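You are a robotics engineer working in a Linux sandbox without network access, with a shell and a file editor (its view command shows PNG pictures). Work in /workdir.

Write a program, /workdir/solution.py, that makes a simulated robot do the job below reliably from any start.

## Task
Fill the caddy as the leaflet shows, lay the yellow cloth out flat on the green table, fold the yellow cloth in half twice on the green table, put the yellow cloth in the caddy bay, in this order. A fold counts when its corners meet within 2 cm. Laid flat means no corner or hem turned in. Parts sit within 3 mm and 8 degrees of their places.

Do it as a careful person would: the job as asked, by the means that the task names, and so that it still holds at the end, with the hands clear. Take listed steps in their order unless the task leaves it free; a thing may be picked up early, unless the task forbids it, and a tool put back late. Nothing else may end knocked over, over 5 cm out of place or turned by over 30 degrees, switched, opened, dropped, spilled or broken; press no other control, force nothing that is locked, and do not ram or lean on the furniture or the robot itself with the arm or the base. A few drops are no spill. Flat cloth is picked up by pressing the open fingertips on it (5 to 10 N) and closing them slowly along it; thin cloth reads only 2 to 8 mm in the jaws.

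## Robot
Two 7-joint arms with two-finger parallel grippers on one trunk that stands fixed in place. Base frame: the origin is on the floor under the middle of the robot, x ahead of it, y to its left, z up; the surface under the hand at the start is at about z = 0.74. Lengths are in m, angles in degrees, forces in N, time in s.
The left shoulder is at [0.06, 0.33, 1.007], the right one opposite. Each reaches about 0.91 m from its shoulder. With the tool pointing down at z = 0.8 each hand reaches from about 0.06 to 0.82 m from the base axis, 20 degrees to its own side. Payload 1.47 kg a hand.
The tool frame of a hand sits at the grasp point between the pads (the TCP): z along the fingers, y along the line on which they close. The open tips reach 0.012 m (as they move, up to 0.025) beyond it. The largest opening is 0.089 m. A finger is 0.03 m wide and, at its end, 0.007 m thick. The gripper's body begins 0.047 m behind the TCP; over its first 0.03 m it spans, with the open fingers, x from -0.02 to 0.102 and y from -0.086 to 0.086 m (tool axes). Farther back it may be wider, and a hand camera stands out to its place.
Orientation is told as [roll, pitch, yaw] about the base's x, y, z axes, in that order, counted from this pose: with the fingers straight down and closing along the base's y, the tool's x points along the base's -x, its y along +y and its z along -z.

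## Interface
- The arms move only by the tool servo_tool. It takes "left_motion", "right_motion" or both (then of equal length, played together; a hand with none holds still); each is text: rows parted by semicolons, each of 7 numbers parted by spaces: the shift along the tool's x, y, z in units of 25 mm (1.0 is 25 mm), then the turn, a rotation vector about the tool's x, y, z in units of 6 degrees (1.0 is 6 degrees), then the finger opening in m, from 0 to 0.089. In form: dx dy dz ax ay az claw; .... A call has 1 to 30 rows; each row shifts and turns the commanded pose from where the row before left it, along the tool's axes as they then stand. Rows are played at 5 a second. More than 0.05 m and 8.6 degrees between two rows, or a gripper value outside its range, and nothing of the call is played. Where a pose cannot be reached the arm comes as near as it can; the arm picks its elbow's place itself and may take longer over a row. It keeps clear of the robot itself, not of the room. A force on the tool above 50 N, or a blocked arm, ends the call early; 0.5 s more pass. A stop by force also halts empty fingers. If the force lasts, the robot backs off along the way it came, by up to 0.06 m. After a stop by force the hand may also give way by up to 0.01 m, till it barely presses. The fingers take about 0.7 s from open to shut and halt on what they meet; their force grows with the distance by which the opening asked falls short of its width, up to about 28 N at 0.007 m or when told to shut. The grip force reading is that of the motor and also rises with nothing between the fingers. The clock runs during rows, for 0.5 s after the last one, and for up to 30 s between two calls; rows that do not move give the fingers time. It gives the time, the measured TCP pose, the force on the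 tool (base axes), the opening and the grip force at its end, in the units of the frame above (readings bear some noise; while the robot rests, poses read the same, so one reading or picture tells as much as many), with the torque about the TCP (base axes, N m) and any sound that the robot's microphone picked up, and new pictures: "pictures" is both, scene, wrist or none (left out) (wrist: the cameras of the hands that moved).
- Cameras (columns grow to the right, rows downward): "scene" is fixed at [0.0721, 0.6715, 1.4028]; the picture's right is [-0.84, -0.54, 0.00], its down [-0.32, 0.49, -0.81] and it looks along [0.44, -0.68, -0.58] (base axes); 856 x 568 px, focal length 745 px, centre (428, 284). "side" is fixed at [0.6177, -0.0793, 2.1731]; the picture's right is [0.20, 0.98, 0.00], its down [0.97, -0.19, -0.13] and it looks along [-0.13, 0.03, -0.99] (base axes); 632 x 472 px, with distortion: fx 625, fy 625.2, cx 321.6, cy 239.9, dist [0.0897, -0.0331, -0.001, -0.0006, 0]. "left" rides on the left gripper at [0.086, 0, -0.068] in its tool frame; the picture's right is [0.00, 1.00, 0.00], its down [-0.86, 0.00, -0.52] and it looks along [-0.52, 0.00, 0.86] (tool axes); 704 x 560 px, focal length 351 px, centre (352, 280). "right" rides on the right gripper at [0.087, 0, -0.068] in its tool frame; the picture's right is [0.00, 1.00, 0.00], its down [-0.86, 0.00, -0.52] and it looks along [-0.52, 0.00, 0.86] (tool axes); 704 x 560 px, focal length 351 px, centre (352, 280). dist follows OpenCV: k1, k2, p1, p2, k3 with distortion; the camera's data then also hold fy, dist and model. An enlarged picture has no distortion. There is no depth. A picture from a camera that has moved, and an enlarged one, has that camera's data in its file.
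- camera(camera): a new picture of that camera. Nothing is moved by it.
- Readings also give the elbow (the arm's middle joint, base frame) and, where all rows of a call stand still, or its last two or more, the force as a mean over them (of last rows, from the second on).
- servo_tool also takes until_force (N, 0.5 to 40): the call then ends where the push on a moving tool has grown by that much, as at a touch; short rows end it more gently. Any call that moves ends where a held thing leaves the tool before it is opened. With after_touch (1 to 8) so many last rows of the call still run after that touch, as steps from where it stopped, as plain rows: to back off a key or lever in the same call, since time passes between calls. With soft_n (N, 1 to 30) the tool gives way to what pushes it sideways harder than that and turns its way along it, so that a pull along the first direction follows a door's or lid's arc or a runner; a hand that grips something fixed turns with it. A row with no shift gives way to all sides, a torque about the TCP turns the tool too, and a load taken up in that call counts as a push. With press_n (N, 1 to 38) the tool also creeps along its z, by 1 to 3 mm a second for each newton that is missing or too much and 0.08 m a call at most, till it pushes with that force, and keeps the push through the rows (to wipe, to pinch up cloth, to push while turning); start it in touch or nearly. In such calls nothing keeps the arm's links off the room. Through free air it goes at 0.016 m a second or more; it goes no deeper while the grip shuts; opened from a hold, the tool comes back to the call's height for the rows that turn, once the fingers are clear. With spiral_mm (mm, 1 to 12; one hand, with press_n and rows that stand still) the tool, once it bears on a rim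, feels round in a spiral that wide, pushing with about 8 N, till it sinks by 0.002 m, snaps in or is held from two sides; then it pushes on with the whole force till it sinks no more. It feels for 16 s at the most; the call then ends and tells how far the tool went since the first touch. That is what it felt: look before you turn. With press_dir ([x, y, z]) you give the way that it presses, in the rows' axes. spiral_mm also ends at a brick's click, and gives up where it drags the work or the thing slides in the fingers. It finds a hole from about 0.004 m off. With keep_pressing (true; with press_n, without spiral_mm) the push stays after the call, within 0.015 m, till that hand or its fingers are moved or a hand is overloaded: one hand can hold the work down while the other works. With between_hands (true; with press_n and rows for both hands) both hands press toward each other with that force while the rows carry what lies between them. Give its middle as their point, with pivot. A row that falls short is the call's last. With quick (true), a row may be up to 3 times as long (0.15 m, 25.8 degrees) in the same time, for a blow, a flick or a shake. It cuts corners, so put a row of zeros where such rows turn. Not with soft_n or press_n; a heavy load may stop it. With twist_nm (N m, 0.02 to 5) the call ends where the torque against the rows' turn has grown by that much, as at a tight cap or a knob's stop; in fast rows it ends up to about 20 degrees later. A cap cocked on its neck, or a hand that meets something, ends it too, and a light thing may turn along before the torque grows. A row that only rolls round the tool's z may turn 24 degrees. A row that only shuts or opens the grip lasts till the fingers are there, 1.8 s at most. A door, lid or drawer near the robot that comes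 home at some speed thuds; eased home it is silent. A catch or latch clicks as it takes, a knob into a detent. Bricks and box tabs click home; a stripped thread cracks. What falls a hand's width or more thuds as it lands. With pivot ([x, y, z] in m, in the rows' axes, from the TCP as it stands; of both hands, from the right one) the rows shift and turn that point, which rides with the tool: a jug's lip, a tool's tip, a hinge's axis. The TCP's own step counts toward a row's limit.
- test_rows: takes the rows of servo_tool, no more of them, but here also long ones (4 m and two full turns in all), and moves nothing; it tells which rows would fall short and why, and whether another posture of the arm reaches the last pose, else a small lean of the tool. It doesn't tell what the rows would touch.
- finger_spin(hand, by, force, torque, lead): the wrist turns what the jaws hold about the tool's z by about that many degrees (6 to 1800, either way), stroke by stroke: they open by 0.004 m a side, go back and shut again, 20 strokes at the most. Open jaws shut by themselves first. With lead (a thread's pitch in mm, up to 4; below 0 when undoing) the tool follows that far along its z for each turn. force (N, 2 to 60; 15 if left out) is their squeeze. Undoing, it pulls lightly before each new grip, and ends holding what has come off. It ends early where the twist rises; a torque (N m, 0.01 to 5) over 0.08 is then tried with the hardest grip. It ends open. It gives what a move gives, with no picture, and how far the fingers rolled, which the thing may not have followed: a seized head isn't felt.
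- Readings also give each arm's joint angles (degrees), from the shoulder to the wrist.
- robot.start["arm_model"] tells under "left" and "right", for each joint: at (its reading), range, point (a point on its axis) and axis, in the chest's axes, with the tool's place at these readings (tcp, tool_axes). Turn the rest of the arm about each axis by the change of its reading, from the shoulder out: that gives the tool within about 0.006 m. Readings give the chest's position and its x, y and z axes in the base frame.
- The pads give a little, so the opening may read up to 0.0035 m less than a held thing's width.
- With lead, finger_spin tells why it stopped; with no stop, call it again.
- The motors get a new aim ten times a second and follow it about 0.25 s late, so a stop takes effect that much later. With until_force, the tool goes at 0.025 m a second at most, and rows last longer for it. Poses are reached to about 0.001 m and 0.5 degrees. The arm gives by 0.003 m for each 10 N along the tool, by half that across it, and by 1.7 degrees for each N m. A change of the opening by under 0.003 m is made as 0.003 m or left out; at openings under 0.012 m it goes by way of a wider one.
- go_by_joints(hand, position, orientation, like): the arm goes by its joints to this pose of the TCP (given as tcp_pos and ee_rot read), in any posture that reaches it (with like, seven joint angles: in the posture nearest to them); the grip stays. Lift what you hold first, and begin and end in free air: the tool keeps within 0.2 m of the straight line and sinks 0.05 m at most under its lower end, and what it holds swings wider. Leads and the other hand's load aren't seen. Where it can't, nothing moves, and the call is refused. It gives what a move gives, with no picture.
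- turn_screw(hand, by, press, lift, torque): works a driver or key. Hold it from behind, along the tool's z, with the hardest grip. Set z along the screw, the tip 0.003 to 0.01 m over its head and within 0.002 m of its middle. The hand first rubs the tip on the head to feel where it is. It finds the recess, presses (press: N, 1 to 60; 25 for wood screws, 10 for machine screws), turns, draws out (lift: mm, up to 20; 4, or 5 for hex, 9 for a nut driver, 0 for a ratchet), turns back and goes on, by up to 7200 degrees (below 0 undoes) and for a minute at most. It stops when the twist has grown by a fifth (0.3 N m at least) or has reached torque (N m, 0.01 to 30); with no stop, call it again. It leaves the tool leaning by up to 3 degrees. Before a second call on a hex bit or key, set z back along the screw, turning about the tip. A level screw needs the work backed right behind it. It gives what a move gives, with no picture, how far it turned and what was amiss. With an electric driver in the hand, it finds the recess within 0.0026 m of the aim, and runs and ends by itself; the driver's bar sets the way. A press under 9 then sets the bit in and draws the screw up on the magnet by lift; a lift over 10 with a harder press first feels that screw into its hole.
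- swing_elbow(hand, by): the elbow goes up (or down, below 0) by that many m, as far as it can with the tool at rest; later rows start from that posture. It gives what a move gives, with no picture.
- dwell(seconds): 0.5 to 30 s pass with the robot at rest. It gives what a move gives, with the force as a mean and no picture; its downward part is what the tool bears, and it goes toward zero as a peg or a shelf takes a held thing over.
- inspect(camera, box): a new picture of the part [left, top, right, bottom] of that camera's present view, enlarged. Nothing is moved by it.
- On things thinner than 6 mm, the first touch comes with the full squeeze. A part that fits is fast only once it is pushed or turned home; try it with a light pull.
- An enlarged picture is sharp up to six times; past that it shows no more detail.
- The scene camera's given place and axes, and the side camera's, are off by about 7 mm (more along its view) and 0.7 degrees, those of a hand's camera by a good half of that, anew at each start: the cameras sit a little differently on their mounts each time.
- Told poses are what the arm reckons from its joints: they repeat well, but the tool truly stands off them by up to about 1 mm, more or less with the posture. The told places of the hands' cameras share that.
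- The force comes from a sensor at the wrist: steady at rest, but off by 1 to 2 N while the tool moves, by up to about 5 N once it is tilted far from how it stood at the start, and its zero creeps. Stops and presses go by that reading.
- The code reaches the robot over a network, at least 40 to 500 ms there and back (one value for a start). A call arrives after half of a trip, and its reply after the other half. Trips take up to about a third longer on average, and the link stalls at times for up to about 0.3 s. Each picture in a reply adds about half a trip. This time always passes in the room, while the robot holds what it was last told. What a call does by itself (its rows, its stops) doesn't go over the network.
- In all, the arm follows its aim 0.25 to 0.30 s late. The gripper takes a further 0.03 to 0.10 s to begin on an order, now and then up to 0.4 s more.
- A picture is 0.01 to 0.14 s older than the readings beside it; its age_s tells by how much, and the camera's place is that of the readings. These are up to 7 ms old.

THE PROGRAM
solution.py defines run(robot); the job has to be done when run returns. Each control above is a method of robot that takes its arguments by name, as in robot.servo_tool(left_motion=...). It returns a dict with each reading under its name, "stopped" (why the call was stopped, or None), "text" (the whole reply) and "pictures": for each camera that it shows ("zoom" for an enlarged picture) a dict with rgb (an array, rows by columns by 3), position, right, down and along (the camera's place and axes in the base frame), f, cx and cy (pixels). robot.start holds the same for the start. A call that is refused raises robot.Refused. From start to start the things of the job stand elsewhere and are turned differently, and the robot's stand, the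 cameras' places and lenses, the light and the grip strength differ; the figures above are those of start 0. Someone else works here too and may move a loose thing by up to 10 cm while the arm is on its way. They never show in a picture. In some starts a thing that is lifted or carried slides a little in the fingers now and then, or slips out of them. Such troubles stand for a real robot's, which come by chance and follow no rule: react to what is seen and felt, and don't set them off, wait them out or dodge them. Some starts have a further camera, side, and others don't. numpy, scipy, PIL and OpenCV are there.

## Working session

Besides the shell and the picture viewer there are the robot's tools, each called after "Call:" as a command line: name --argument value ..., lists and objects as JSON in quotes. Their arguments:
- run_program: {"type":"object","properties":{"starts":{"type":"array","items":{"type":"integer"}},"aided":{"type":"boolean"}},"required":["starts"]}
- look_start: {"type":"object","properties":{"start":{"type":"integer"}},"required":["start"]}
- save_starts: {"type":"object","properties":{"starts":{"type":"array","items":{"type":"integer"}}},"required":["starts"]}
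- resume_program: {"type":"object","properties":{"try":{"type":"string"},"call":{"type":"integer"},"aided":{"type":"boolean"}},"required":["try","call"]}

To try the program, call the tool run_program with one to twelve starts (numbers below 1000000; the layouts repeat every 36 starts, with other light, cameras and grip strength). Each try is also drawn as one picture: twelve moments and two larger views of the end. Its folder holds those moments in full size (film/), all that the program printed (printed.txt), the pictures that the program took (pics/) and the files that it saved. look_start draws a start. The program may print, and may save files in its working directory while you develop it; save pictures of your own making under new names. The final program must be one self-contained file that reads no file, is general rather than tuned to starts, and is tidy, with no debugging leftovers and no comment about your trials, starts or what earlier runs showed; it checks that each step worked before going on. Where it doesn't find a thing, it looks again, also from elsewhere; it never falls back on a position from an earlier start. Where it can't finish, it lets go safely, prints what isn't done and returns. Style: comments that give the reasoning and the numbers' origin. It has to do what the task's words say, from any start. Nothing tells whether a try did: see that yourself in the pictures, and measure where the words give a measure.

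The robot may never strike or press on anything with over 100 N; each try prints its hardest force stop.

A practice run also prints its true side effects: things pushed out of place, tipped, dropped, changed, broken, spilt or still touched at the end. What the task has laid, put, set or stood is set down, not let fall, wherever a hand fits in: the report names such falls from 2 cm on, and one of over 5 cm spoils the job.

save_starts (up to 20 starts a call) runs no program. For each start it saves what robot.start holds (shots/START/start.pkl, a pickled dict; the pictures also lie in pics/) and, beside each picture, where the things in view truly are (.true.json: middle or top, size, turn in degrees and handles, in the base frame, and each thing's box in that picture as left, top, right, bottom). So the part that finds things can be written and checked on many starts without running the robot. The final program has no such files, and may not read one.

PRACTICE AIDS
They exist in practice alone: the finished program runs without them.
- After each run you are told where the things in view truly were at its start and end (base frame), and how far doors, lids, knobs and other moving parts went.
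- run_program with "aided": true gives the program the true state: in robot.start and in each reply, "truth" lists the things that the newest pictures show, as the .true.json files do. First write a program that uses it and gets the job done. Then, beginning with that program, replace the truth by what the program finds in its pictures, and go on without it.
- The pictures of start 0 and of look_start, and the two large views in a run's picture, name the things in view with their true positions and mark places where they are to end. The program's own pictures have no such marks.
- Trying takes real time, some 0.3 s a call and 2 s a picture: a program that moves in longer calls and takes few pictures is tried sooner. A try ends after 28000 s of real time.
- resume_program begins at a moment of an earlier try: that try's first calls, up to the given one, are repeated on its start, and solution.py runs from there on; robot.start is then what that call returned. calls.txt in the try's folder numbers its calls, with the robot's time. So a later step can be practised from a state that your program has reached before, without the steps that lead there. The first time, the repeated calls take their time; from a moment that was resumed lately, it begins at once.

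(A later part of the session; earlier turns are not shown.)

```bash
cd /workdir && cat src/80_handle.py
```

```text
# ---------------------------------------------------------------- holding the cloth

LAYER = 0.0013      # a pressed layer, measured by touch
HANG = 0.33         # fingertips this high above the table let the cloth hang free from two corners


def holding(bench, hand, xy, height, yaw, lean=(0, 0)):
    """The pose with the fingertips so high above this place that is in reach and clear of
    things, leaning out no more than it has to."""
    points = hand_points(0.0)
    for angle, aside in product(range(0, 69, 4), (0, -25, 25)):
        pose = Pose((0, 0), 0, yaw, lean + angle * towards(azimuth(hand, xy) + aside))
        pose = pose.shifted(lifted(xy, 0) - pose.world((0, 0, TIP)))
        pose = pose.shifted((0, 0, TABLE + height - pose.world(points)[:, 2].min()))
        if stretch_of(hand, pose) < ARM - 0.02 and bench.clearance(pose.world(points)) > 0.008:
            return pose
    raise Trouble("a place for the cloth is out of reach")


def arms_apart(bench, poses):
    """The gap between the two arms at these poses, each covered with a row of balls."""
    balls = []
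    for hand, pose in poses.items():
        joints = bench.posture(hand, pose)
        if joints is None:
            return -np.inf
        elbow, wrist = bench.rig.arms[hand].forward(joints)[2][3:5]
        tool = pose.world([(0, 0, 0), (0, 0, -0.07), (0, 0, -0.15), (0, 0, -0.23), (0.09, 0, -0.07)])
        balls.append(np.vstack([tool, np.linspace(wrist, elbow, 4)]))
    radii = np.array([0.035, 0.062, 0.062, 0.065, 0.035, 0.06, 0.075, 0.09, 0.1])
    return (np.linalg.norm(balls[0][:, None] - balls[1], axis=2) - radii[:, None] - radii).min()


def as_ways(stations):
    return {hand: [poses[hand] for poses in stations] for hand in stations[0]}


class Pinch:
    """Where the fingers gather the cloth, the direction in which they close (into the cloth, if
    it is at the rim), and the opening from which they start. With both fingers on the cloth,
    friction draws up the top layer alone. At a hem the inner finger pins all layers and stands
    still, while the outer one, lower by a step, pushes them up against it."""

    def __init__(self, xy, across, opening, step=0.0):
        self.xy, self.across, self.opening, self.step = np.array(xy, float), unit(across), opening, step
        self.held = self.xy + (step > 0) * (opening / 2 - 0.006) * self.across

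    @classmethod
    def at_hem(cls, xy, inward, opening=0.036, step=0.0015):
        """With the outer finger 5 mm off the hem."""
        return cls(xy + (opening / 2 - 0.005) * unit(inward), inward, opening, step)

    @classmethod
    def choices(cls, vertex, along):
        """The pinches at a vertex, those that close most squarely to this direction first. Where
        the cloth is rolled or lies in an unknown number of layers, both fingers go on it."""
        if vertex.clean > 0.4:
            pinches = [cls.at_hem(vertex.xy + 0.02 * leg, inward) for leg, inward in vertex.legs]
            return sorted(pinches, key=lambda pinch: abs(pinch.across @ along))
        turns = [0] + sorted((40, -40), key=lambda turn: abs(turned(vertex.inward, turn) @ along))
        return [cls(vertex.xy + 0.028 * vertex.inward, turned(vertex.inward, turn), 0.04) for turn in turns]

    def tilt(self, opening):
        """The lean that makes the step; the outer fingertip, 7 mm thick, bears with its outer edge."""
        return min(np.degrees(self.step / (opening + 0.007)), 16) * self.across

    def poses(self, bench, hand):
        """The poses for it, each with its slant. A hand may slant about the line of the jaws
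        alone, since both fingertips have to bear; they then do so with a corner."""
        if self.xy[0] + (self.across[0] if self.step < 0 else -abs(self.across[0])) * self.opening / 2 < bench.front + 0.004:
            return []
        floor = BAY_FLOOR if bench.caddy.in_bay(self.xy) > 0 else TABLE
        points, found = hand_points(self.opening), []
        for yaw, slant in product(yaw_choices(hand, self.xy, heading(self.across) - 90), (0, 9, -9, 18, -18, 27, -27, 36, -36)):
            pose = Pose((0, 0), 0, yaw, slant * towards(yaw) + self.tilt(self.opening))
            pose = pose.shifted(lifted(self.xy, 0) - pose.world((np.clip(slant / 2500, -0.01, 0.01), 0, TIP)))
            pose = pose.shifted((0, 0, floor - pose.world(points)[:, 2].min()))
            if stretch_of(hand, pose.shifted((0, 0, 0.07))) < ARM - 0.012 and bench.clearance(pose.world(points)) > 0.006:
                found.append((abs(slant), pose))
        return found

    def pose(self, bench, hand, yaw):
        """The most upright pose for it near this yaw."""
        for _, pose in sorted(self.poses(bench, hand), key=lambda option: option[0] + 0.1 * abs(option[1].yaw - yaw)):
            if bench.posture(hand, pose) is not None:
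                return pose
        raise Trouble("the cloth is out of reach")

    def narrowed(self, pose, opening):
        """The pose with the inner fingertip in the same place, at another opening."""
        side = np.sign(pose.axes[:2, 1] @ self.across)
        pin = pose.world((0, side * self.opening / 2, tip_reach(self.opening)))
        pose = Pose((0, 0), 0, pose.yaw, pose.lean + self.tilt(opening) - self.tilt(self.opening))
        return pose.shifted(pin - pose.world((0, side * opening / 2, tip_reach(opening))))

    def rows(self, pose, openings):
        """Rows that move the outer finger alone. The arm follows a row later than the fingers
        do, so its part comes a row earlier."""
        poses = [self.narrowed(pose, opening) for opening in [*openings, openings[-1]]]
        return [a.row_to(b, opening) for a, b, opening in zip(poses, poses[1:], openings)]


def has_cloth(rig, hand):
    """Empty jaws read 0; a single layer reads 1.5 mm."""
    return rig.asked[hand] == 0 and rig.width(hand) > 0.0007


def check_grip(rig, hands):
    if not all(has_cloth(rig, hand) for hand in hands):
        raise Trouble("the cloth is not in the fingers")


def hover(bench, pinches, poses):
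    for hand in sorted(poses):
        bench.travel(hand, poses[hand].shifted((0, 0, 0.06)), pinches[hand].opening)


def pressing(pose):
    return {"press_n": 7, "press_dir": [float(v) for v in pose.axes.T @ (0, 0, -1)]}


def press_down(rig, hand, pose, opening):
    """Sets the fingertips down with 7 N. The push stays when its call ends."""
    rig.go({hand: pose.shifted((0, 0, 0.001))}, grip=opening, speed=0.025, until_force=5)
    rig.fingers([hand], [opening] * 3, **pressing(pose))


def gather(rig, pinches, poses):
    """Presses the open fingertips on the cloth with 7 N, shuts them and lifts them a little. The
    push stays when its call ends, so two hands can pin the cloth before either draws at it."""
    rig.check(rig.go({hand: pose.shifted((0, 0, 0.02)) for hand, pose in poses.items()}, speed=0.1))
    for hand, pose in poses.items():
        press_down(rig, hand, pose, pinches[hand].opening)
        log('   PRESS',hand,pinches[hand].step,pinches[hand].opening,1000*(rig.pose(hand).p[2]-pose.p[2]),float(rig.force(hand)[2]),'at',1000*cross(np.array(rig.now[hand+'_torque'])[:2],pinches[hand].across)/-max(rig.force(hand)[2],1)) #D
    for hand, pose in poses.items():
        if pinches[hand].step:
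            rig.play({hand: pinches[hand].rows(pose, np.arange(pinches[hand].opening, 0.0119, -0.004))}, **pressing(pose))
    rig.fingers(list(poses), [0.0])
    log('   SHUT',[(h,rig.width(h),rig.now[h+'_grasp_force'],float(rig.force(h)[2])) for h in poses]) #D
    if ZOOM: [zoom(rig,'shut',h) for h in poses] #D
    # Friction on the table may stall the fingers; they close fully once the push is off.
    rig.go({hand: [rig.pose(hand).shifted((0, 0, up)) for up in (0.004, 0.004, 0.022)] for hand in poses}, speed=0.05)
    rig.aim.update({hand: None for hand in poses})


def take_hold(bench, pinches, poses, deeper=0.012):
    """Pinches the cloth from above; a hand that comes up empty tries again, farther in."""
    rig, empty = bench.rig, poses
    gather(rig, pinches, poses)
    log('   GRIP',[(h,rig.width(h),rig.now[h+'_grasp_force'],pinches[h].opening,pinches[h].step,round(np.linalg.norm(poses[h].lean))) for h in poses]) #D
    for _ in range(2):
        empty = {hand: pose.shifted(lifted(deeper * pinches[hand].across, 0)) for hand, pose in empty.items() if not has_cloth(rig, hand)}
        if empty and min(bench.clearance(pose.world(hand_points(0.045))) for pose in empty.values()) > 0.002:
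            for hand in empty:
                rig.fingers([hand], [pinches[hand].opening] * 2)
            gather(rig, pinches, empty)
            log('   REGRIP',[(h,rig.width(h),rig.now[h+'_grasp_force']) for h in empty]) #D
    check_grip(rig, poses)


def release(rig, hands, outward, sweep=0.025):
    """The gathered cloth stands doubled between the fingers. The front one makes way for it to
    spring open, while the rear one stays and then strokes it flat on its way out."""
    if ZOOM: [zoom(rig,'laid',h) for h in hands] #D
    rig.fingers(hands, [0.014] * 3)
    for ahead, up, opening in ((0.015, tip_reach(0.04) - TIP, 0.04), (sweep, 0, 0.04), (0, 0.05, 0.055)):
        rig.go({hand: rig.commanded(hand).shifted(lifted(ahead * outward, up)) for hand in hands}, grip=opening,
               speed=0.05 if ahead else 0.12, settle=ahead < 0.02)
        if ZOOM and ahead: [zoom(rig,'rel',h) for h in hands] #D


def stand_back(bench):
    """The right hand waits above the caddy's bay, out of the left camera's way."""
    xy, now = bench.caddy.xy + (-0.12, -0.08), bench.rig.pose("right")
    pose = reaching("right", xy, 0.96, np.clip(now.yaw, -270, -60), 0.04)
    if not bench.rig.is_at("right", pose, 0.01):
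        if bench.rig.pose("left").p[1] < xy[1] + 0.25:
            park(bench, "left")
        bench.travel("right", pose, 0.055)


def check_caddy(bench):
    """From where it waits, the right hand sees whether the caddy has been moved."""
    stand_back(bench)
    if not track_caddy(bench, bench.rig.look("right")):
        park(bench, "left")
        find_caddy_again(bench, "right")
        stand_back(bench)


def trail(bench, hand):
    """Lets the cloth hang from one hand and lays it out towards the caddy, so that the held point
    comes to lie where the right hand reaches it. Gives that place. The right hand itself has no
    room for that, and lowers it nearly straight."""
    aside, shares = (0.22, (1, 0.7, 0.4, 0.1)) if hand == "left" else (0.25, (0.1,))
    rig, end = bench.rig, np.array([bench.front + 0.17, bench.caddy.xy[1] + aside])
    # By one corner it hangs 0.38 m long. The last 0.08 m drag it, which unrolls a tucked-in tip.
    course = ((0.46, 0.42), (0.45, 0.39), (0.33, 0.31), (0.16, 0.14), (0.03, 0.03), (0, 0.006))
    yaw, now = 180 if hand == "left" else -90, rig.pose(hand)
    for share in shares:
        try:
            up = holding(bench, hand, np.maximum(now.p[:2], (bench.front + 0.06, -1)), max(0.25, now.p[2] - TABLE - TIP), now.yaw)
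            way = [up] + [holding(bench, hand, end + (0, share * behind), height, yaw) for behind, height in course]
        except Trouble:
            continue
        rig.check(rig.go({hand: way}, speed=0.2))
        release(rig, [hand], towards(-90))
        return end
    raise Trouble("there is no room to lay the cloth")


def put_down(bench):
    """After a mishap: lays down what either hand still holds, and lets go."""
    rig = bench.rig
    hands = [hand for hand in SHOULDER if has_cloth(rig, hand)]
    if hands and rig.pose(hands[0]).p[2] > TABLE + 0.08:
        try:
            if hands[0] == "left":
                rig.fingers(["right"], [0.03] * 2)
                stand_back(bench)
            else:
                park(bench, "left", 0.2)
            trail(bench, hands[0])
        except Trouble:
            pass
    for hand in SHOULDER:
        if has_cloth(rig, hand):
            rig.go({hand: rig.pose(hand).at(TABLE + TIP + 0.01)}, speed=0.025, until_force=4)
        if rig.asked[hand] == 0 or rig.pose(hand).p[2] < TABLE + 0.05:
            rig.fingers([hand], [0.035] * 3)
            rig.go({hand: rig.pose(hand).shifted((0, 0, 0.06))})


# ---------------------------------------------------------------- laying it flat

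def square_round(outline):
    """The corners of the square that the cloth would cover with its turned-in parts opened. Where
    that is not plain, it is the far hem that is missing, as that was held last."""
    def corners(x):
        return x[:2] + turned(SIDE / 2 * np.array([(-1, -1), (1, -1), (1, 1), (-1, 1)]), x[2])

    def misfit(x):
        outside = np.abs(turned(outline.points[::4] - x[:2], -x[2])).max(1) - SIDE / 2
        return np.log1p((outside / 0.003) ** 2).clip(0, 2.5).mean() + 100 * np.maximum(outside - 0.003, 0).mean() - 5 * x[0]

    box = np.float64(cv2.boxPoints(cv2.minAreaRect(np.float32(outline.points))))
    starts = [(*(b + SIDE / 2 * (unit(a - b) + unit(c - b))), heading(a - b)) for a, b, c in zip(box, np.roll(box, 1, 0), np.roll(box, 2, 0))]
    fits = [minimize(misfit, x, method="Nelder-Mead", options={"initial_simplex": x + np.diag([0.004, 0.004, 2, 0])[:, :3], "xatol": 0.01, "fatol": 1e-3})
            for x in np.array(starts)]
    return corners(min(fits, key=lambda fit: fit.fun).x)


def flaws_of(outline):
    """The places at which cloth is missing from that square, the deepest first: how deep, the
    point of the outline there, and the direction outward."""
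    corners, flaws = square_round(outline), []
    for a, b in zip(corners, np.roll(corners, 1, 0)):
        for place in (a + t * (b - a) for t in (0, 0.2, 0.5, 0.8)):
            rim = outline.points[np.linalg.norm(outline.points - place, axis=1).argmin()]
            if outline.depth(place) < 0:
                # A small gap tells little of its direction; that is then outward from the middle.
                flaws.append((np.linalg.norm(place - rim), rim, unit(place - rim + 0.05 * (place - corners.mean(0)))))
    return sorted(flaws, key=lambda flaw: -flaw[0])


def smooth_out(bench, depth, rim, outward):
    """One finger pins the cloth behind a flap that lies on top of it. The other one glides
    outward just above the cloth, rolls the flap open and irons its crease."""
    rig, opening = bench.rig, min(2 * depth + 0.05, 0.084)
    stroke = Pinch(rim + (opening / 2 - depth - 0.035) * outward, -outward, opening, -0.0006)
    pose = stroke.pose(bench, "left", 180)
    first = stroke.narrowed(pose, 0.014)
    bench.travel("left", first.shifted((0, 0, 0.04)), 0.014)
    rig.check(rig.go({"left": first.shifted((0, 0, 0.014))}))
    press_down(rig, "left", first, 0.014)
    if ZOOM: zoom(bench,'pin') #D
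    rig.play({"left": stroke.rows(pose, np.linspace(0.014, opening, int(opening / 0.005)))}, **pressing(first))
    if ZOOM: zoom(bench,'spread') #D
    rig.go({"left": rig.pose("left").shifted((0, 0, 0.05))}, grip=opening)


def smoothed(bench, outline):
    """Strokes out the flaws of a cloth that is at least three quarters open, for as long as that
    helps; it can't help what is tucked under. Gives the new outline."""
    def missing(flaws):
        return sum(depth for depth, _, _ in flaws)

    flaws = flaws_of(outline) if outline.area > 0.75 * SIDE ** 2 else []
    for _ in range(4):
        done = []
        for depth, rim, outward in flaws:
            if depth > 0.007 and len(done) < 3 and all(np.linalg.norm(rim - other) > 0.07 for other in done):
                try:
                    smooth_out(bench, depth, rim, outward)
                    done.append(rim)
                except Trouble as trouble:
                    log('TROUBLE smooth',str(trouble)) #D
                    continue
        if not done:
            break
        show(outline,'smooth',[Pinch(r,(1,0),0.004) for r in done]) #D
        before, outline = missing(flaws), look_at_cloth(bench)
        flaws = flaws_of(outline)
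        state(outline,'s') #D
        if outline.is_flat() or missing(flaws) > 0.85 * before:
            break
    return outline


def rate_corners(outline, held):
    """Rates from 0 to 1 how surely each vertex is a true corner: by its look, by the rating that
    it had when it was last held, and by having hung lowest, which only a corner can do."""
    for vertex in outline.vertices:
        vertex.corner = vertex.clean
    for xy, corner in held:
        vertex = min(outline.vertices, key=lambda v: np.linalg.norm(v.xy - xy) + 3e-4 * v.angle)
        if np.linalg.norm(vertex.xy - xy) < 0.07:
            vertex.corner = max(vertex.corner, 0.7 * corner)
    if held:
        vertex = max(outline.vertices, key=lambda v: min(np.linalg.norm(v.xy - xy) for xy, _ in held))
        vertex.corner = 0.5 + 0.5 * vertex.corner


def drag_out(bench, outline, tried, stuck):
    """Lifts the cloth by its most promising tip and lays it out from there. Where it is stuck
    doubled along a diagonal, a hold far from that line makes the crease hang open."""
    a, b = max(product(outline.points[::10], repeat=2), key=lambda pair: np.linalg.norm(pair[0] - pair[1]))

    def promise(vertex):
        again = sum(np.linalg.norm(vertex.xy - xy) < 0.03 for xy in tried)
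        if stuck and np.linalg.norm(a - b) > SIDE + 0.03:
            return abs(cross(unit(a - b), vertex.xy - b)) - 0.02 * again
        return np.linalg.norm(vertex.xy - outline.points.mean(0)) + 0.06 * vertex.corner - 3e-4 * vertex.angle - 0.02 * again

    for vertex in sorted(outline.vertices, key=promise, reverse=True):
        for pinch in Pinch.choices(vertex, left_of(vertex.inward)):
            if vertex.xy[1] < bench.caddy.xy[1] + 0.14:
                park(bench, "right")
            try:
                poses = {"left": pinch.pose(bench, "left", 180)}
            except Trouble:
                continue
            tried.append(vertex.xy)
            show(outline,'drag',[pinch]) #D
            hover(bench, {"left": pinch}, poses)
            take_hold(bench, {"left": pinch}, poses)
            return [(trail(bench, "left"), vertex.corner)]
    raise Trouble("the cloth is out of reach")


def abreast(bench, right, across, height, yaws, leans=None):
    """Poses for both hands, the left one so far across from the right one. Under 0.22 m apart
    the left hand leans away from the right one's camera."""
    leans = leans or dict.fromkeys(SHOULDER, np.zeros(2))
    away = unit(across) * np.clip(450 * (0.22 - np.linalg.norm(across)), 0, 30)
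    return {"right": holding(bench, "right", right, height, yaws["right"], leans["right"]),
            "left": holding(bench, "left", np.add(right, across), height, yaws["left"], leans["left"] - away)}


def cramped_by(bench):
    """The cloth should hang 0.03 m in front of the table, but the hands come no nearer than
    x = 0.25 m. Gives by how much they then fall short."""
    return max(0.28 - bench.front, 0.0)


def lane(bench, corner):
    """Where the right hand lays the cloth: its y, and the x at which it ends. Unless that hand
    holds a corner, up to 0.08 m of cloth spread beyond it, towards the caddy."""
    def cost(option):
        aside, ahead = option
        try:
            lean = holding(bench, "right", (bench.front + ahead + 0.04, bench.caddy.xy[1] + aside), 0.003, -90).lean
        except Trouble:
            return np.inf
        # The leaflet must leave room for both hands' last stroke.
        stroke = [Pose((bench.front + ahead + 0.04, bench.caddy.xy[1] + aside + y), TABLE + TIP, -90) for y in np.arange(0.03, 0.39, 0.07)]
        blocked = min(bench.clearance(pose.world(hand_points(0.04))) for pose in stroke) < 0.006
        return 0.003 * max(np.linalg.norm(lean) - 28, 0) + blocked - ahead - 0.6 * aside

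    aheads = np.arange(0.315 + cramped_by(bench), 0.27, -0.013)
    aside, ahead = min(product((0.185, 0.205) if corner > 0.6 else (0.2, 0.23, 0.26), aheads), key=cost)
    return bench.caddy.xy[1] + aside, bench.front + ahead


class Lift:
    """Both hands take the cloth up from their pinches and turn it till it hangs across the
    table's front edge."""

    def __init__(self, pinches, poses, ends):
        self.pinches, self.poses, self.ends = pinches, poses, ends
        self.middle, self.across = (pinches["left"].held + pinches["right"].held) / 2, pinches["left"].held - pinches["right"].held
        # What the fingers gather along the line between the hands is missing from the span.
        along = unit(self.across)
        self.across -= along * sum(0.003 + 0.02 * abs(pinch.across @ along) * (pinch.step == 0) for pinch in pinches.values())
        self.span, self.turn = np.linalg.norm(self.across), wrap(90 - heading(self.across))
        # The right hand's camera has to point away from the tall parts in the caddy.
        self.yaws = {"right": -90, "left": min((90, 270), key=lambda yaw: abs(yaw - poses["left"].yaw - self.turn))}
        self.twist = sum(abs(poses[hand].yaw + self.turn - self.yaws[hand]) for hand in poses)

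    def stations(self, bench, y):
        first, last = self.middle, np.array([max(bench.front + 0.05, 0.3), y + self.span / 2])
        stations = []
        for t, height in ((0, 0.08), (0.15, 0.2), (0.4, 0.29), (0.7, HANG), (1, HANG)):
            across = turned(self.across, t * self.turn)
            yaws = {hand: (1 - t) * pose.yaw + t * self.yaws[hand] for hand, pose in self.poses.items()}
            leans = {hand: max(0, 1 - 1.5 * t) * pose.lean for hand, pose in self.poses.items()}
            stations.append(abreast(bench, first + t * (last - first) - across / 2, across, height, yaws, leans))
            if arms_apart(bench, stations[-1]) < 0.01:
                raise Trouble("the arms would meet")
        return stations


def edges_of(outline):
    """The nearly straight pieces of the outline that are long enough to lift the cloth by, with
    their worth, the best first. A whole hem from corner to corner is worth most."""
    edges = []
    for a, b in product(outline.vertices, repeat=2):
        length = np.linalg.norm(b.xy - a.xy)
        if 0.19 < length < SIDE + 0.025:
            stray = np.abs(cross(unit(b.xy - a.xy), outline.stretch(a.index, b.index) - a.xy)).max()
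            if stray < 0.04:
                whole = np.exp(-((length - SIDE) / 0.02) ** 2) * max(a.corner, b.corner)
                worth = sum(v.corner + 0.3 * (v.angle < 110) for v in (a, b)) + 0.4 * whole + min(length, SIDE) / 0.2 - stray / 0.03
                edges.append((worth, a, b))
    return sorted(edges, key=lambda edge: -edge[0])


def plan_lift(bench, right, left):
    """The handiest way to lift the cloth by these two vertices, with its stations and lane, or None."""
    lifts = []
    if left.xy[1] - right.xy[1] > -0.07:
        # In degrees of the wrists' twist: a second choice of pinch costs 200, a degree of slant 6.
        holds = [[(200 * rank + 6 * slant, pinch, pose) for rank, pinch in enumerate(Pinch.choices(vertex, unit(left.xy - right.xy)))
                  for slant, pose in pinch.poses(bench, hand)] for hand, vertex in (("right", right), ("left", left))]
        for r, l in product(*holds):
            lift = Lift({"right": r[1], "left": l[1]}, {"right": r[2], "left": l[2]}, {"right": right, "left": left})
            lifts.append((r[0] + l[0] + lift.twist, lift))
    for _, lift in sorted(lifts, key=lambda option: option[0])[:150]:
        if arms_apart(bench, lift.poses) > 0.01:
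            y, last = lane(bench, lift.ends["right"].corner)
            try:
                return lift, lift.stations(bench, y), y, last
            except Trouble:
                continue
    return None


def lay_out(bench, lift, stations, y, last):
    """Hangs the cloth between both hands and draws it over the table's front edge onto the table,
    which smooths out all that trails behind the hands."""
    rig, span = bench.rig, lift.span
    hover(bench, lift.pinches, lift.poses)
    take_hold(bench, lift.pinches, lift.poses)
    rig.check(rig.go(as_ways(stations), speed=0.2))
    check_grip(rig, SHOULDER)
    right, left = lift.ends["right"], lift.ends["left"]
    if min(right.clean, left.clean) < 0.4 or np.linalg.norm(right.xy - left.xy) < SIDE - 0.015:
        # There may be slack between such holds, up to the cloth's diagonal.
        rig.go({"left": rig.commanded("left").shifted((0, 0.38 - span, 0))}, speed=0.025, until_force=3)
        span = rig.pose("left").world((0, 0, TIP))[1] - y - 0.008
        log('   STRETCH',lift.span,span) #D
        check_grip(rig, SHOULDER)
    # A hem that hangs above the table has to come down moving ahead, or it would tuck under.
    first, ahead = bench.front - 0.03 + cramped_by(bench), 0.6 * cramped_by(bench)
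    course = ((first, HANG), (first + ahead, HANG - 0.06), (first + ahead + 0.05, HANG - 0.12), (last - 0.08, 0.045), (last - 0.02, 0.012))
    way = [abreast(bench, (x, y), (0, span), height, lift.yaws) for x, height in course]
    # The hands end with the lean that their last stroke needs.
    way.append({hand: pose.shifted((-0.04, 0, 0)) for hand, pose in abreast(bench, (last + 0.04, y), (0, span), 0.0035, lift.yaws).items()})
    rig.check(rig.go(as_ways(way), speed=0.15))
    log('   LAID',[rig.width(h) for h in SHOULDER],[rig.pose(h).lean for h in SHOULDER],[rig.is_at(h,way[-1][h]) for h in SHOULDER],y-bench.caddy.xy[1],last-bench.front) #D
    release(rig, list(SHOULDER), towards(0))
    return [(np.array([last, y]), right.corner), (np.array([last, y + span]), left.corner)]


def iron(bench, corners, which):
    """Strokes these corners outward: once pinched or tucked in, they keep a curl."""
    for i in which:
        outward = unit(unit(corners[i] - corners[i - 1]) + unit(corners[i] - corners[i - 3]))
        try:
            smooth_out(bench, 0.012, corners[i] - 0.012 * outward, outward)
        except Trouble as trouble:
            log('TROUBLE iron',str(trouble)) #D
            continue


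def lay_flat(bench, good_enough, folded_at, deadline):
    """Lifts and lays the cloth, each time by better holds, till it lies as a whole square. If it
    lies folded, its top layer alone is taken first, at the places where its corners meet."""
    held, tried, idle, best = [], [], 0, 0
    for _ in range(40):
        if bench.rig.now["clock"] > deadline:
            break
        try:
            check_caddy(bench)
            outline = look_at_cloth(bench)
            state(outline) #D
            outline = smoothed(bench, outline)
            if outline.is_flat() and good_enough(outline):
                iron(bench, outline.quad()[0], range(4))
                outline = look_at_cloth(bench)
                state(outline,'i') #D
                if outline.is_flat() and good_enough(outline):
                    show(outline,'flat') #D
                    return outline
            rate_corners(outline, held)
            for vertex in () if folded_at is None else outline.vertices:
                vertex.clean, vertex.corner = 0, float(any(np.linalg.norm(vertex.xy - xy) < 0.04 for xy in folded_at))
            # Some ways of lying double come back after every lift; a drag by one tip gets out of them.
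            idle = 0 if outline.area > best + 0.003 else idle + 1
            best, folded_at = max(best, outline.area), None
            # A kinked corner that only ever trails behind stays so; it opens when it is held.
            for vertex in outline.vertices if idle % 3 == 2 and outline.area > 0.92 * SIDE ** 2 else ():
                vertex.corner = 1.5 - vertex.clean
            edges = edges_of(outline)[:6] if outline.area > 0.026 and (idle < 3 or outline.area > 0.07) else []
            # With the later vertex in the right hand the cloth lands on its other face, which
            # brings up what is tucked under, within reach of the strokes.
            holds = [(worth + 0.4 * (right is b and outline.area > 0.065), right, left) for worth, a, b in edges for right, left in ((a, b), (b, a))]
            plan = next(filter(None, (plan_lift(bench, *hold[1:]) for hold in sorted(holds, key=lambda hold: -hold[0]))), None)
            log('   EDGES',[('%.2f'%w,a.xy.round(2).tolist(),b.xy.round(2).tolist(),'*'*bool(plan and {a,b}==set(plan[0].ends.values()))) for w,a,b in edges]) #D
            if plan:
                show(outline,'lift',plan[0].pinches.values()) #D
                held = lay_out(bench, *plan)
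            else:
                held, best = drag_out(bench, outline, tried, idle >= 3), 0
        except Trouble as trouble:
            log('TROUBLE',str(trouble)); print('!',str(trouble)[:24],end=' ') #D
            put_down(bench)
    raise Trouble("it did not come to lie flat")
```

```bash
cd /workdir && cat src/70_cloth.py; sed -n 41,93p src/dbg.py
```

```text
# ---------------------------------------------------------------- seeing the cloth

SIDE = 0.295        # the flat cloth is a square of this side


def cross(a, b):
    return a[..., 0] * b[..., 1] - a[..., 1] * b[..., 0]


def left_of(direction):
    return np.array([-direction[1], direction[0]])


def line_through(points):
    """The middle of the points, their direction from first to last, and how far they stray."""
    middle = points.mean(0)
    direction = np.linalg.svd(points - middle, full_matrices=False)[2][0]
    direction = direction * np.sign(direction @ (points[-1] - points[0]))
    return middle, direction, np.abs(cross(direction, points - middle)).max()


def meeting(a, b):
    return a[0] + a[1] * cross(b[0] - a[0], b[1]) / (cross(a[1], b[1]) or 1e-9)


class Vertex:
    """A bend of the outline. A true corner that lies flat is sharp and square and has straight
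    legs; 'clean' tells from 0 to 1 how much this one looks so."""

    def __init__(self, outline, index):
        self.index, self.xy = index, outline.points[index]
        before, after = (line_through(outline.stretch(index + a, index + b)) for a, b in ((-45, -7), (7, 45)))
        self.angle = 180 - wrap(heading(after[1]) - heading(before[1]))
        self.inward = unit(left_of(before[1]) + left_of(after[1]))
        self.legs = [(-before[1], left_of(before[1])), (after[1], left_of(after[1]))]   # along each, and inward from it
        tip = meeting(before, after)
        blunt = np.linalg.norm(outline.points - tip, axis=1).min()
        self.clean = np.exp(-((self.angle - 90) / 16) ** 2 - (blunt / 0.007) ** 2 - (max(before[2], after[2]) / 0.003) ** 2)
        if self.clean > 0.4:
            self.xy = tip


class Outline:
    """The cloth as seen from above: points 1 mm apart that run round it anticlockwise."""

    def __init__(self, view, bench, z=TABLE + 0.002):
        corner = np.array([bench.front - 0.1, bench.caddy.xy[1] - 0.3])
        plan = view.from_above(cv2.GaussianBlur(view.masks["cloth"].astype(np.float32), (0, 0), 0.8), corner, (0.8, 1.1), z)
        mask = cv2.morphologyEx((plan > 0.5).astype(np.uint8), cv2.MORPH_OPEN, np.ones((3, 3)))
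        contour = max(cv2.findContours(mask, cv2.RETR_EXTERNAL, cv2.CHAIN_APPROX_NONE)[0], key=cv2.contourArea, default=None)
        self.area = 0 if contour is None else cv2.contourArea(contour) * 1e-6
        # Even in a tight crumple it covers 0.015 square metres.
        if self.area < 0.003:
            raise Trouble("the cloth was not seen")
        points = gaussian_filter1d(corner + 0.001 * contour[:, 0, ::-1], 1.0, axis=0, mode="wrap")
        points = points[::int(np.sign(cross(points, np.roll(points, -1, 0)).sum()))]
        way = np.concatenate([[0], np.cumsum(np.linalg.norm(np.diff(points, axis=0), axis=1))])
        self.points = np.column_stack([np.interp(np.arange(0, way[-1], 0.001), way, p) for p in points.T])
        self.middle = (self.points.min(0) + self.points.max(0)) / 2
        # The open fingers hide the picture's lower corners, and the gripper's body its foot.
        column, row = view.pixel(lifted(self.points, z)).T
        aside = np.abs(column - 352)
        self.whole = bool(np.all((aside < 348) & (row > 4) & (row < np.where(aside > 115, 335, 480))))
        ring = np.float32(self.points)[:, None]
        bends = sorted(np.linalg.norm(self.points - p, axis=1).argmin() for p in cv2.approxPolyDP(ring, 0.005, True)[:, 0])
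        self.vertices = [v for v in (Vertex(self, i) for i in bends) if v.angle < 155]
        self.view, self.z = view, z

    def stretch(self, first, last):
        """The points from one index on to another."""
        return self.points[(first + np.arange((last - first) % len(self.points) + 1)) % len(self.points)]

    def depth(self, xy):
        """How far inside the outline a place lies."""
        return cv2.pointPolygonTest(np.float32(self.points)[:, None], (float(xy[0]), float(xy[1])), True)

    def quad(self):
        """The corners at which its four sides would meet, and how far the outline strays from those sides."""
        box = cv2.boxPoints(cv2.minAreaRect(np.float32(self.points)))
        ends = sorted(np.linalg.norm(self.points - p, axis=1).argmin() for p in box)
        sides = [self.stretch(a, b) for a, b in zip(ends, np.roll(ends, -1))]
        if min(map(len, sides)) < 40:
            return box, np.inf
        lines = [line_through(side[15:-15]) for side in sides]
        corners = np.array([meeting(lines[i - 1], lines[i]) for i in range(4)])
        blunt = [np.linalg.norm(self.points - corner, axis=1).min() for corner in corners]
        return corners, max(blunt + [line[2] for line in lines])

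    def is_flat(self):
        """A corner or hem that is turned in takes at least 15 mm, as the cloth bends no tighter."""
        corners, stray = self.quad()
        sides = np.linalg.norm(corners - np.roll(corners, 1, 0), axis=1)
        return self.whole and stray < 0.011 and sides.min() > SIDE - 0.015 and self.area > 0.95 * SIDE ** 2

    def agrees_with(self, view, near):
        """Whether another picture shows the rim near this place where it was, within 8 mm."""
        inward = np.roll(self.points, -4, 0) - np.roll(self.points, 4, 0)
        inward = left_of(inward.T).T
        close = np.linalg.norm(self.points - near, axis=1) < 0.1
        seen = [view.pixel(lifted(self.points + side * inward, self.z))[close] for side in (1, -1)]
        free = np.maximum(seen[0][:, 1], seen[1][:, 1]) < 310
        inside, outside = (sample(view.masks["cloth"], pixels[free]) for pixels in seen)
        known = np.isfinite(inside + outside)
        return known.sum() < 15 or np.mean((inside - outside)[known]) > 0.4


def look_at_cloth(bench, near=None, distance=0.48, z=TABLE + 0.002, hand="left"):
    """The cloth's outline, from high enough above it that all of it shows."""
    outline = None
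    home = np.array([bench.front + 0.18, bench.caddy.xy[1] + 0.35])
    target = home if near is None else near
    for distance, elsewhere in ((distance, (0, 0)), (0.52, (0.2, 0)), (0.56, (0, 0.25)), (0.56, (0, -0.3)), (0.5, (0, 0))):
        try:
            outline = Outline(bench.look_at(hand, lifted(target, TABLE), distance, mid_yaw(hand, SHOULDER[hand] + (1, 0, 0)), (352, 185)), bench, z)
            if outline.whole:
                break
            target = outline.middle
        except Trouble:
            target = home + elsewhere
    if outline is None:
        raise Trouble("the cloth was not found")
    return outline
def show(o,name,pinches=(),marks=()):
    c=SPY.truth['wooden caddy']['centre'][:2]+np.array([-0.25,0.06]) if name[:3]!='bay' else SPY.truth['wooden caddy']['centre'][:2]+np.array([-0.25,-0.3])
    im=np.clip(o.view.from_above(o.view.image,c,(0.48,0.62),o.z)*1.3,0,255).astype(np.uint8); px=lambda q:tuple(int(v) for v in((np.array(q[:2])-c)*1000)[::-1])
    for v in o.vertices: cv2.circle(im,px(v.xy),3,(0,0,255),-1); cv2.putText(im,'%.0f'%(v.clean*10),px(v.xy-0.02*v.inward),0,0.7,(0,0,255),2)
    tc,op=cloth_truth()
    if tc is not None:
        for q in tc: cv2.circle(im,px(q),7,(255,0,0),2)
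        cv2.putText(im,'%.2f A%.4f'%(op,o.area),(5,470),0,0.9,(255,255,255),2)
    for m,col in zip(pinches,((255,0,255),(0,255,255))):
        u=m.across; v=left_of(u)
        for sg in(-1,1): cv2.line(im,px(m.xy+sg*u*m.opening/2-v*0.015),px(m.xy+sg*u*m.opening/2+v*0.015),col,3)
    save(name,im)
def cloth_bench(robot):
    """bench for cloth-only experiments"""
    rig=Rig(robot); bench=Bench(rig)
    for n in PARTS: t=SPY.truth[TN[n]]; bench.spots[n]=Spot(t['centre'],t['yaw']-90); bench.trust[n]=1
    views=search_caddy(bench)[1:]; bench.leaflet=find_leaflet(views,bench.caddy)
    C=np.array(SPY.truth['wooden caddy']['centre'][:2]); bench.front=C[0]-0.210; bench.right_end=C[1]-0.505
    park(bench,'right'); views=calibrate(bench,'left'); bench.leaflet=find_leaflet(views,bench.caddy) or bench.leaflet
    bench.stowed=set(PARTS); bench.spots={}
    return bench
def gaps(o,tag):
    TAG[0]=tag
    import pickle; NS[0]+=1; v=o.view
    pickle.dump(dict(rgb=v.rgb,origin=v.origin,axes=v.axes,lens=v.lens,points=o.points,z=o.z,quad=o.quad()[0],truth=cloth_truth()[0],tag=tag),open('t%02d_%s.pkl'%(NS[0],tag),'wb'))
    q,st=o.quad(); c=cloth_truth()[0]; iu=np.triu_indices(4,1)
    d=np.linalg.norm(c[:,None]-c,axis=2)[iu]; d2=np.linalg.norm(c[:,None,:2]-c[:,:2],axis=2)[iu]; k=np.argsort(d); k=k[:2] if tag=='F1' else k[-1:]
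    log('STATE',tag,o.area,st,o.whole,np.linalg.norm(q-np.roll(q,1,0),axis=1),'3d',d[k],'2d',d2[k],c.round(3).tolist()); print(tag,'/'.join('%.0f'%(1000*x) for x in d[k]),'(%.0f)'%(1000*d2[k].max()),end=' ')
def runno(): return int(os.path.basename(os.getcwd()).split('_')[0]) if os.path.basename(os.getcwd())[:3].isdigit() else -1
def snap(bench,tag,at,half=110):
    """zoomed scene picture round a place + truth"""
    r=bench.rig.robot
    if not hasattr(snap,'v'): snap.v=View(r.camera(camera='scene')['pictures']['scene'])
    u,v=snap.v.pixel(np.array(at)); H,W=snap.v.rgb.shape[:2]; u=np.clip(u,half*1.29,W-half*1.29); v=np.clip(v,half,H-half)
    p=r.inspect(camera='scene',box=[int(u-half*1.29),int(v-half),int(u+half*1.29),int(v+half)])['pictures']
    save(tag,np.clip(list(p.values())[0]['rgb']*1.4,0,255).astype(np.uint8))
def observer(bench,cam,target):
    """right hand so that its camera stands at cam and looks at target"""
    d=unit(np.array(target)-cam); az=heading(d); off=np.degrees(np.arccos(-d[2]))
    p=Pose((0,0),0,az if az<0 else az-360,(off-31.2)*towards(az)); p=p.shifted(np.array(cam)-p.world(CAMERA))
    return p
def watch(bench,tag,hand='right'):
    v=bench.rig.look(hand); save(tag,v.rgb[::-1,::-1] if v.axes[2,1]>0 else v.rgb); log('  C',tag,G(cloth_truth()[0]),cloth_truth()[0].round(3).tolist(),'w',bench.rig.width('left'))
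def G(c): iu=np.triu_indices(4,1); return '%.0f(%.0f)'%(1000*np.linalg.norm(c[:,None]-c,axis=2)[iu].max(),1000*np.linalg.norm(c[:,None,:2]-c[:,:2],axis=2)[iu].max())
TAG=['']
def keep(view,k):
    import pickle; NS[0]+=1
    pickle.dump(dict(rgb=view.rgb,origin=view.origin,axes=view.axes,lens=view.lens,xy=k.xy,back=k.back,aside=k.aside,truth=cloth_truth()[0],tag=TAG[0],hand=k.hand),open('k%02d_%s.pkl'%(NS[0],TAG[0]),'wb'))
ZOOM=False
def zoom(rig,tag,hand='left'):
    rig=getattr(rig,'rig',rig); p=rig.robot.inspect(camera=hand,box=[212,215,492,430])['pictures']; save(tag+'_'+hand[0],list(p.values())[0]['rgb']); log('  C',tag,cloth_truth()[0].round(3).tolist(),'w',rig.width(hand))
def state(o,tag=''):
    log('STATE',o.area,cloth_truth()[1],o.whole,o.quad()[1],o.is_flat(),tag,cloth_truth()[0].round(3).tolist()); print(tag+'%.0f'%(100*cloth_truth()[1]),end=' ')
```

```bash
cd /workdir && for s in 37 52 68; do echo "== $s"; grep "^STATE\|TROUBLE\|LAID\|^EDGES" runs/051_start$s/log.txt | cut -c1-200; done; grep -c . runs/051_start65/log.txt; grep "SURVEY\|TROUBLE" runs/051_start65/log.txt | cut -c1-250
```

```text
== 37
EDGES [-0.212 -0.508] (array([0.66788563, 0.13009541]), -2.5)
STATE 0.0169 0.2100 True 0.0638 False  [[0.557, 0.44, 0.741], [0.567, 0.345, 0.741], [0.588, 0.327, 0.741], [0.411, 0.407, 0.741]]
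STATE 0.0378 0.4500 True 0.0255 False  [[0.334, 0.537, 0.742], [0.49, 0.563, 0.741], [0.35, 0.459, 0.745], [0.354, 0.258, 0.744]]
   LAID [0.0027, 0.0027] [array([ 7.97663689e-16, -7.90000000e+00]), array([25.77480301, 30.72360751])] [np.True_, np.True_] 0.2300 0.3506
STATE 0.0775 0.8900 True 0.0261 False  [[0.59, 0.549, 0.757], [0.324, 0.483, 0.75], [0.425, 0.235, 0.741], [0.553, 0.291, 0.746]]
TROUBLE smooth the cloth is out of reach
STATE 0.0791 0.9200 True 0.0299 False s [[0.602, 0.552, 0.751], [0.325, 0.481, 0.75], [0.427, 0.237, 0.741], [0.578, 0.297, 0.752]]
TROUBLE smooth the cloth is out of reach
STATE 0.0806 0.9300 True 0.0365 False s [[0.603, 0.551, 0.75], [0.329, 0.479, 0.75], [0.427, 0.238, 0.741], [0.602, 0.292, 0.755]]
TROUBLE smooth the cloth is out of reach
TROUBLE smooth the cloth is out of reach
STATE 0.0832 0.9600 True 0.0188 False s [[0.606, 0.549, 0.75], [0.329, 0.479, 0.75], [0.427, 0.239, 0.741], [0.665, 0.272, 0.744]]
TROUBLE smooth the cloth is out of reach
TROUBLE smooth the cloth is out of reach
STATE 0.0320 0.3800 True 0.0507 False  [[0.372, 0.518, 0.743], [0.382, 0.277, 0.748], [0.399, 0.547, 0.741], [0.509, 0.558, 0.741]]
   LAID [0.0024, 0.0027] [array([ 0.2000001 , -0.09999959]), array([36.80846618, 15.66213868])] [np.True_, np.True_] 0.2050 0.3636
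STATE 0.0606 0.7100 True 0.0179 False  [[0.514, 0.523, 0.749], [0.652, 0.286, 0.741], [0.381, 0.329, 0.746], [0.461, 0.607, 0.749]]
   LAID [0.0027, 0.0024] [array([-0.20052095, -0.09895103]), array([36.93460461, 15.67962955])] [np.True_, np.True_] 0.2050 0.3636
STATE 0.0838 0.9700 True 0.0079 True  [[0.322, 0.534, 0.75], [0.357, 0.247, 0.743], [0.634, 0.273, 0.756], [0.609, 0.555, 0.744]]
TROUBLE smooth the cloth is out of reach
STATE 0.0848 0.9800 True 0.0051 True s [[0.326, 0.539, 0.75], [0.36, 0.25, 0.743], [0.642, 0.279, 0.755], [0.618, 0.57, 0.745]]
TROUBLE iron the cloth is out of reach
TROUBLE iron the cloth is out of reach
STATE 0.0844 0.9800 True 0.0054 True i [[0.324, 0.543, 0.747], [0.358, 0.257, 0.743], [0.642, 0.282, 0.755], [0.616, 0.574, 0.745]]
STATE F1 0.0428 0.0032 True [0.2962 0.1446 0.2929 0.1458] 3d [0.003  0.0078] 2d [0.0022 0.006 ] [[0.286, 0.572, 0.75], [0.293, 0.279, 0.746], [0.293, 0.273, 0.741], [0.287, 0.57, 0.748]]
STATE F2 0.0221 0.0026 True [0.1495 0.1514 0.1434 0.1504] 3d [0.0079] 2d [0.0061] [[0.498, 0.661, 0.747], [0.501, 0.659, 0.747], [0.502, 0.66, 0.75], [0.496, 0.661, 0.745]]
STATE BAY 0.0217 0.0042 True [0.1468 0.1459 0.1457 0.1509] 3d [0.012] 2d [0.0089] [[0.438, 0.018, 0.754], [0.442, 0.024, 0.755], [0.442, 0.027, 0.759], [0.438, 0.019, 0.751]]
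== 52
EDGES [-0.21  -0.508] (array([ 0.66569988, -0.03491839]), 0.0)
STATE 0.0169 0.2200 True 0.0644 False  [[0.475, 0.357, 0.751], [0.493, 0.262, 0.741], [0.501, 0.239, 0.754], [0.307, 0.302, 0.741]]
STATE 0.0287 0.3300 True 0.0333 False  [[0.335, 0.428, 0.752], [0.366, 0.439, 0.741], [0.444, 0.346, 0.741], [0.359, 0.176, 0.753]]
   LAID [0.0033, 0.0036] [array([0.10000005, 0.0999999 ]), array([19.59826099, 20.27790216])] [np.True_, np.True_] 0.2600 0.3743
STATE 0.0402 0.4800 True 0.0210 False  [[0.604, 0.477, 0.755], [0.563, 0.491, 0.741], [0.44, 0.292, 0.745], [0.635, 0.22, 0.75]]
   LAID [0.0033, 0.0043] [array([ 0.10943981, -1.79944982]), array([19.67227787, 20.0239672 ])] [np.False_, np.False_] 0.2600 0.3743
STATE 0.0399 0.4800 True 0.0315 False  [[0.619, 0.446, 0.743], [0.604, 0.481, 0.741], [0.441, 0.273, 0.746], [0.648, 0.21, 0.741]]
   LAID [0.0026, 0.0026] [array([ -0.24128181, -18.30078418]), array([15.09312533, 13.87403349])] [np.True_, np.True_] 0.2050 0.3743
STATE 0.0718 0.8300 True 0.0367 False  [[0.379, 0.499, 0.749], [0.565, 0.394, 0.742], [0.635, 0.188, 0.746], [0.414, 0.235, 0.741]]
STATE 0.0717 0.8300 True 0.0383 False s [[0.345, 0.472, 0.749], [0.511, 0.365, 0.742], [0.592, 0.155, 0.745], [0.329, 0.196, 0.741]]
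   LAID [0.0083, 0.0026] [array([-0.00069813,  0.19999878]), array([19.60511846, 19.99124168])] [np.True_, np.True_] 0.2600 0.3743
STATE 0.0792 0.9200 True 0.0288 False  [[0.622, 0.536, 0.741], [0.404, 0.462, 0.741], [0.406, 0.183, 0.746], [0.623, 0.28, 0.754]]
STATE 0.0809 0.9400 True 0.0201 False s [[0.58, 0.56, 0.741], [0.368, 0.473, 0.741], [0.388, 0.195, 0.746], [0.621, 0.291, 0.758]]
STATE 0.0811 0.9500 True 0.0114 False s [[0.557, 0.57, 0.741], [0.346, 0.477, 0.741], [0.381, 0.199, 0.746], [0.641, 0.299, 0.767]]
   LAID [0.0023, 0.0026] [array([-0.10017443,  0.09982521]), array([14.59300836, 13.48792889])] [np.True_, np.True_] 0.2050 0.3743
STATE 0.0787 0.9100 True 0.0409 False  [[0.402, 0.512, 0.747], [0.602, 0.398, 0.746], [0.647, 0.183, 0.757], [0.414, 0.247, 0.744]]
TROUBLE smooth the cloth is out of reach
STATE 0.0799 0.9300 True 0.0379 False s [[0.389, 0.498, 0.747], [0.609, 0.395, 0.75], [0.64, 0.173, 0.751], [0.403, 0.242, 0.741]]
TROUBLE smooth the cloth is out of reach
STATE 0.0807 0.9300 True 0.0324 False s [[0.38, 0.488, 0.748], [0.605, 0.384, 0.751], [0.61, 0.149, 0.751], [0.375, 0.224, 0.742]]
   LAID [0.0073, 0.0026] [array([-0.10015939, -5.59999431]), array([19.93802681, 20.33312177])] [np.True_, np.False_] 0.2600 0.3743
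STATE 0.0771 0.8900 True 0.0216 False  [[0.62, 0.485, 0.749], [0.355, 0.411, 0.745], [0.398, 0.138, 0.745], [0.621, 0.208, 0.742]]
STATE 0.0832 0.9700 True 0.0259 False s [[0.618, 0.489, 0.746], [0.337, 0.427, 0.75], [0.393, 0.144, 0.745], [0.637, 0.226, 0.758]]
STATE 0.0839 0.9800 True 0.0093 True s [[0.623, 0.491, 0.746], [0.342, 0.422, 0.75], [0.404, 0.139, 0.745], [0.67, 0.216, 0.767]]
TROUBLE iron the cloth is out of reach
TROUBLE iron the cloth is out of reach
STATE 0.0841 0.9800 True 0.0120 False i [[0.622, 0.492, 0.744], [0.336, 0.427, 0.747], [0.401, 0.141, 0.745], [0.669, 0.217, 0.768]]
   LAID [0.0026, 0.0026] [array([ 0.09982537, -0.10017428]), array([14.7164114 , 13.55917585])] [np.True_, np.True_] 0.2050 0.3743
STATE 0.0839 0.9700 True 0.0175 False  [[0.345, 0.458, 0.744], [0.624, 0.465, 0.76], [0.642, 0.178, 0.757], [0.373, 0.18, 0.741]]
TROUBLE smooth the cloth is out of reach
== 68
EDGES [-0.212 -0.508] (array([ 0.85283896, -0.03654864]), -1.25)
STATE 0.0173 0.2100 True 0.0389 False  [[0.703, 0.343, 0.759], [0.649, 0.287, 0.741], [0.668, 0.262, 0.741], [0.555, 0.417, 0.741]]
STATE 0.0424 0.4900 True 0.0583 False  [[0.646, 0.438, 0.741], [0.555, 0.478, 0.741], [0.604, 0.327, 0.741], [0.663, 0.182, 0.741]]
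   LAID [0.0031, 0.0029] [array([-0.00017453,  0.09999985]), array([42.73488362,  9.45520743])] [np.True_, np.True_] 0.1850 0.2760
STATE 0.0457 0.5500 True 0.0209 False  [[0.609, 0.421, 0.75], [0.645, 0.487, 0.744], [0.496, 0.347, 0.741], [0.708, 0.196, 0.749]]
   LAID [0.0029, 0.0029] [array([-0.23231483, -6.0988424 ]), array([40.08674626, 32.88916418])] [np.True_, np.True_] 0.2300 0.2760
STATE 0.0729 0.8500 True 0.0078 False  [[0.491, 0.184, 0.745], [0.441, 0.404, 0.748], [0.727, 0.458, 0.749], [0.745, 0.258, 0.766]]
STATE 0.0854 0.9800 True 0.0037 True s [[0.509, 0.116, 0.753], [0.444, 0.404, 0.748], [0.731, 0.455, 0.748], [0.786, 0.175, 0.753]]
   LAID [0.0029, 0.0019] [array([-0.00017453, -0.09999985]), array([42.98341937,  9.30645099])] [np.True_, np.True_] 0.1850 0.2760
STATE 0.0732 0.8600 True 0.0141 False  [[0.525, 0.116, 0.741], [0.728, 0.174, 0.741], [0.733, 0.445, 0.743], [0.443, 0.396, 0.741]]
STATE 0.0841 0.9800 True 0.0068 True s [[0.528, 0.116, 0.741], [0.805, 0.202, 0.75], [0.726, 0.478, 0.742], [0.444, 0.394, 0.741]]
   LAID [0.0031, 0.0024] [array([ 0.30000244, -0.39999634]), array([43.0137114 ,  9.19951442])] [np.False_, np.True_] 0.1850 0.2760
STATE 0.0802 0.9100 True 0.0330 False  [[0.515, 0.105, 0.772], [0.451, 0.364, 0.741], [0.729, 0.43, 0.756], [0.699, 0.187, 0.742]]
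STATE 0.0838 0.9700 True 0.0092 True s [[0.512, 0.077, 0.751], [0.45, 0.359, 0.741], [0.728, 0.425, 0.756], [0.792, 0.15, 0.756]]
   LAID [0.0031, 0.0017] [array([-0.20034795,  0.09930085]), array([43.24972184,  7.87612751])] [np.True_, np.True_] 0.1850 0.2890
STATE 0.0785 0.9100 True 0.0079 False  [[0.449, 0.153, 0.741], [0.736, 0.192, 0.741], [0.751, 0.422, 0.754], [0.469, 0.449, 0.741]]
STATE 0.0801 0.9300 True 0.0089 False s [[0.446, 0.151, 0.741], [0.731, 0.188, 0.741], [0.756, 0.418, 0.754], [0.471, 0.446, 0.741]]
STATE 0.0806 0.9400 True 0.0085 False s [[0.442, 0.155, 0.741], [0.728, 0.184, 0.741], [0.756, 0.417, 0.754], [0.469, 0.451, 0.741]]
   LAID [0.0029, 0.0029] [array([-0.1999997 ,  0.00034907]), array([39.10923515,  7.17332578])] [np.True_, np.True_] 0.2050 0.2890
STATE 0.0849 0.9800 True 0.0086 True  [[0.754, 0.134, 0.757], [0.479, 0.114, 0.753], [0.447, 0.401, 0.748], [0.727, 0.427, 0.758]]
TROUBLE smooth the cloth is out of reach
STATE 0.0857 0.9900 True 0.0067 True s [[0.754, 0.134, 0.757], [0.479, 0.114, 0.753], [0.449, 0.403, 0.748], [0.74, 0.431, 0.75]]
STATE 0.0851 0.9900 True 0.0025 True i [[0.763, 0.137, 0.754], [0.473, 0.113, 0.747], [0.444, 0.403, 0.746], [0.735, 0.432, 0.749]]
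878
SURVEY {'suede pack': 1.2, 'brown jar': 1.13, 'black jar': 0.6, 'red jar': 1.18, 'cleaner bottle': 1.17, 'lace pack': 1.05, 'dauber': 0.9, 'spray can': 1.2}
TROUBLE black jar it was not found {'name': 'black cream jar', 'centre': [0.779, -0.397, 0.765], 'size': [0.041, 0.041, 0.05], 'yaw': 149.0, 'tilt': 0, 'foot_top_z': [0.74, 0.79]}
TROUBLE black jar it was not found {'name': 'black cream jar', 'centre': [0.779, -0.397, 0.765], 'size': [0.041, 0.041, 0.05], 'yaw': 149.0, 'tilt': 0, 'foot_top_z': [0.74, 0.79]}
TROUBLE black jar it was not found {'name': 'black cream jar', 'centre': [0.779, -0.397, 0.765], 'size': [0.041, 0.041, 0.05], 'yaw': 149.0, 'tilt': 0, 'foot_top_z': [0.74, 0.79]}
TROUBLE black jar it was not found {'name': 'black cream jar', 'centre': [0.779, -0.397, 0.765], 'size': [0.041, 0.041, 0.05], 'yaw': 149.0, 'tilt': 0, 'foot_top_z': [0.74, 0.79]}
TROUBLE smooth the cloth is out of reach
TROUBLE the cloth's corners have come apart in the bay
```

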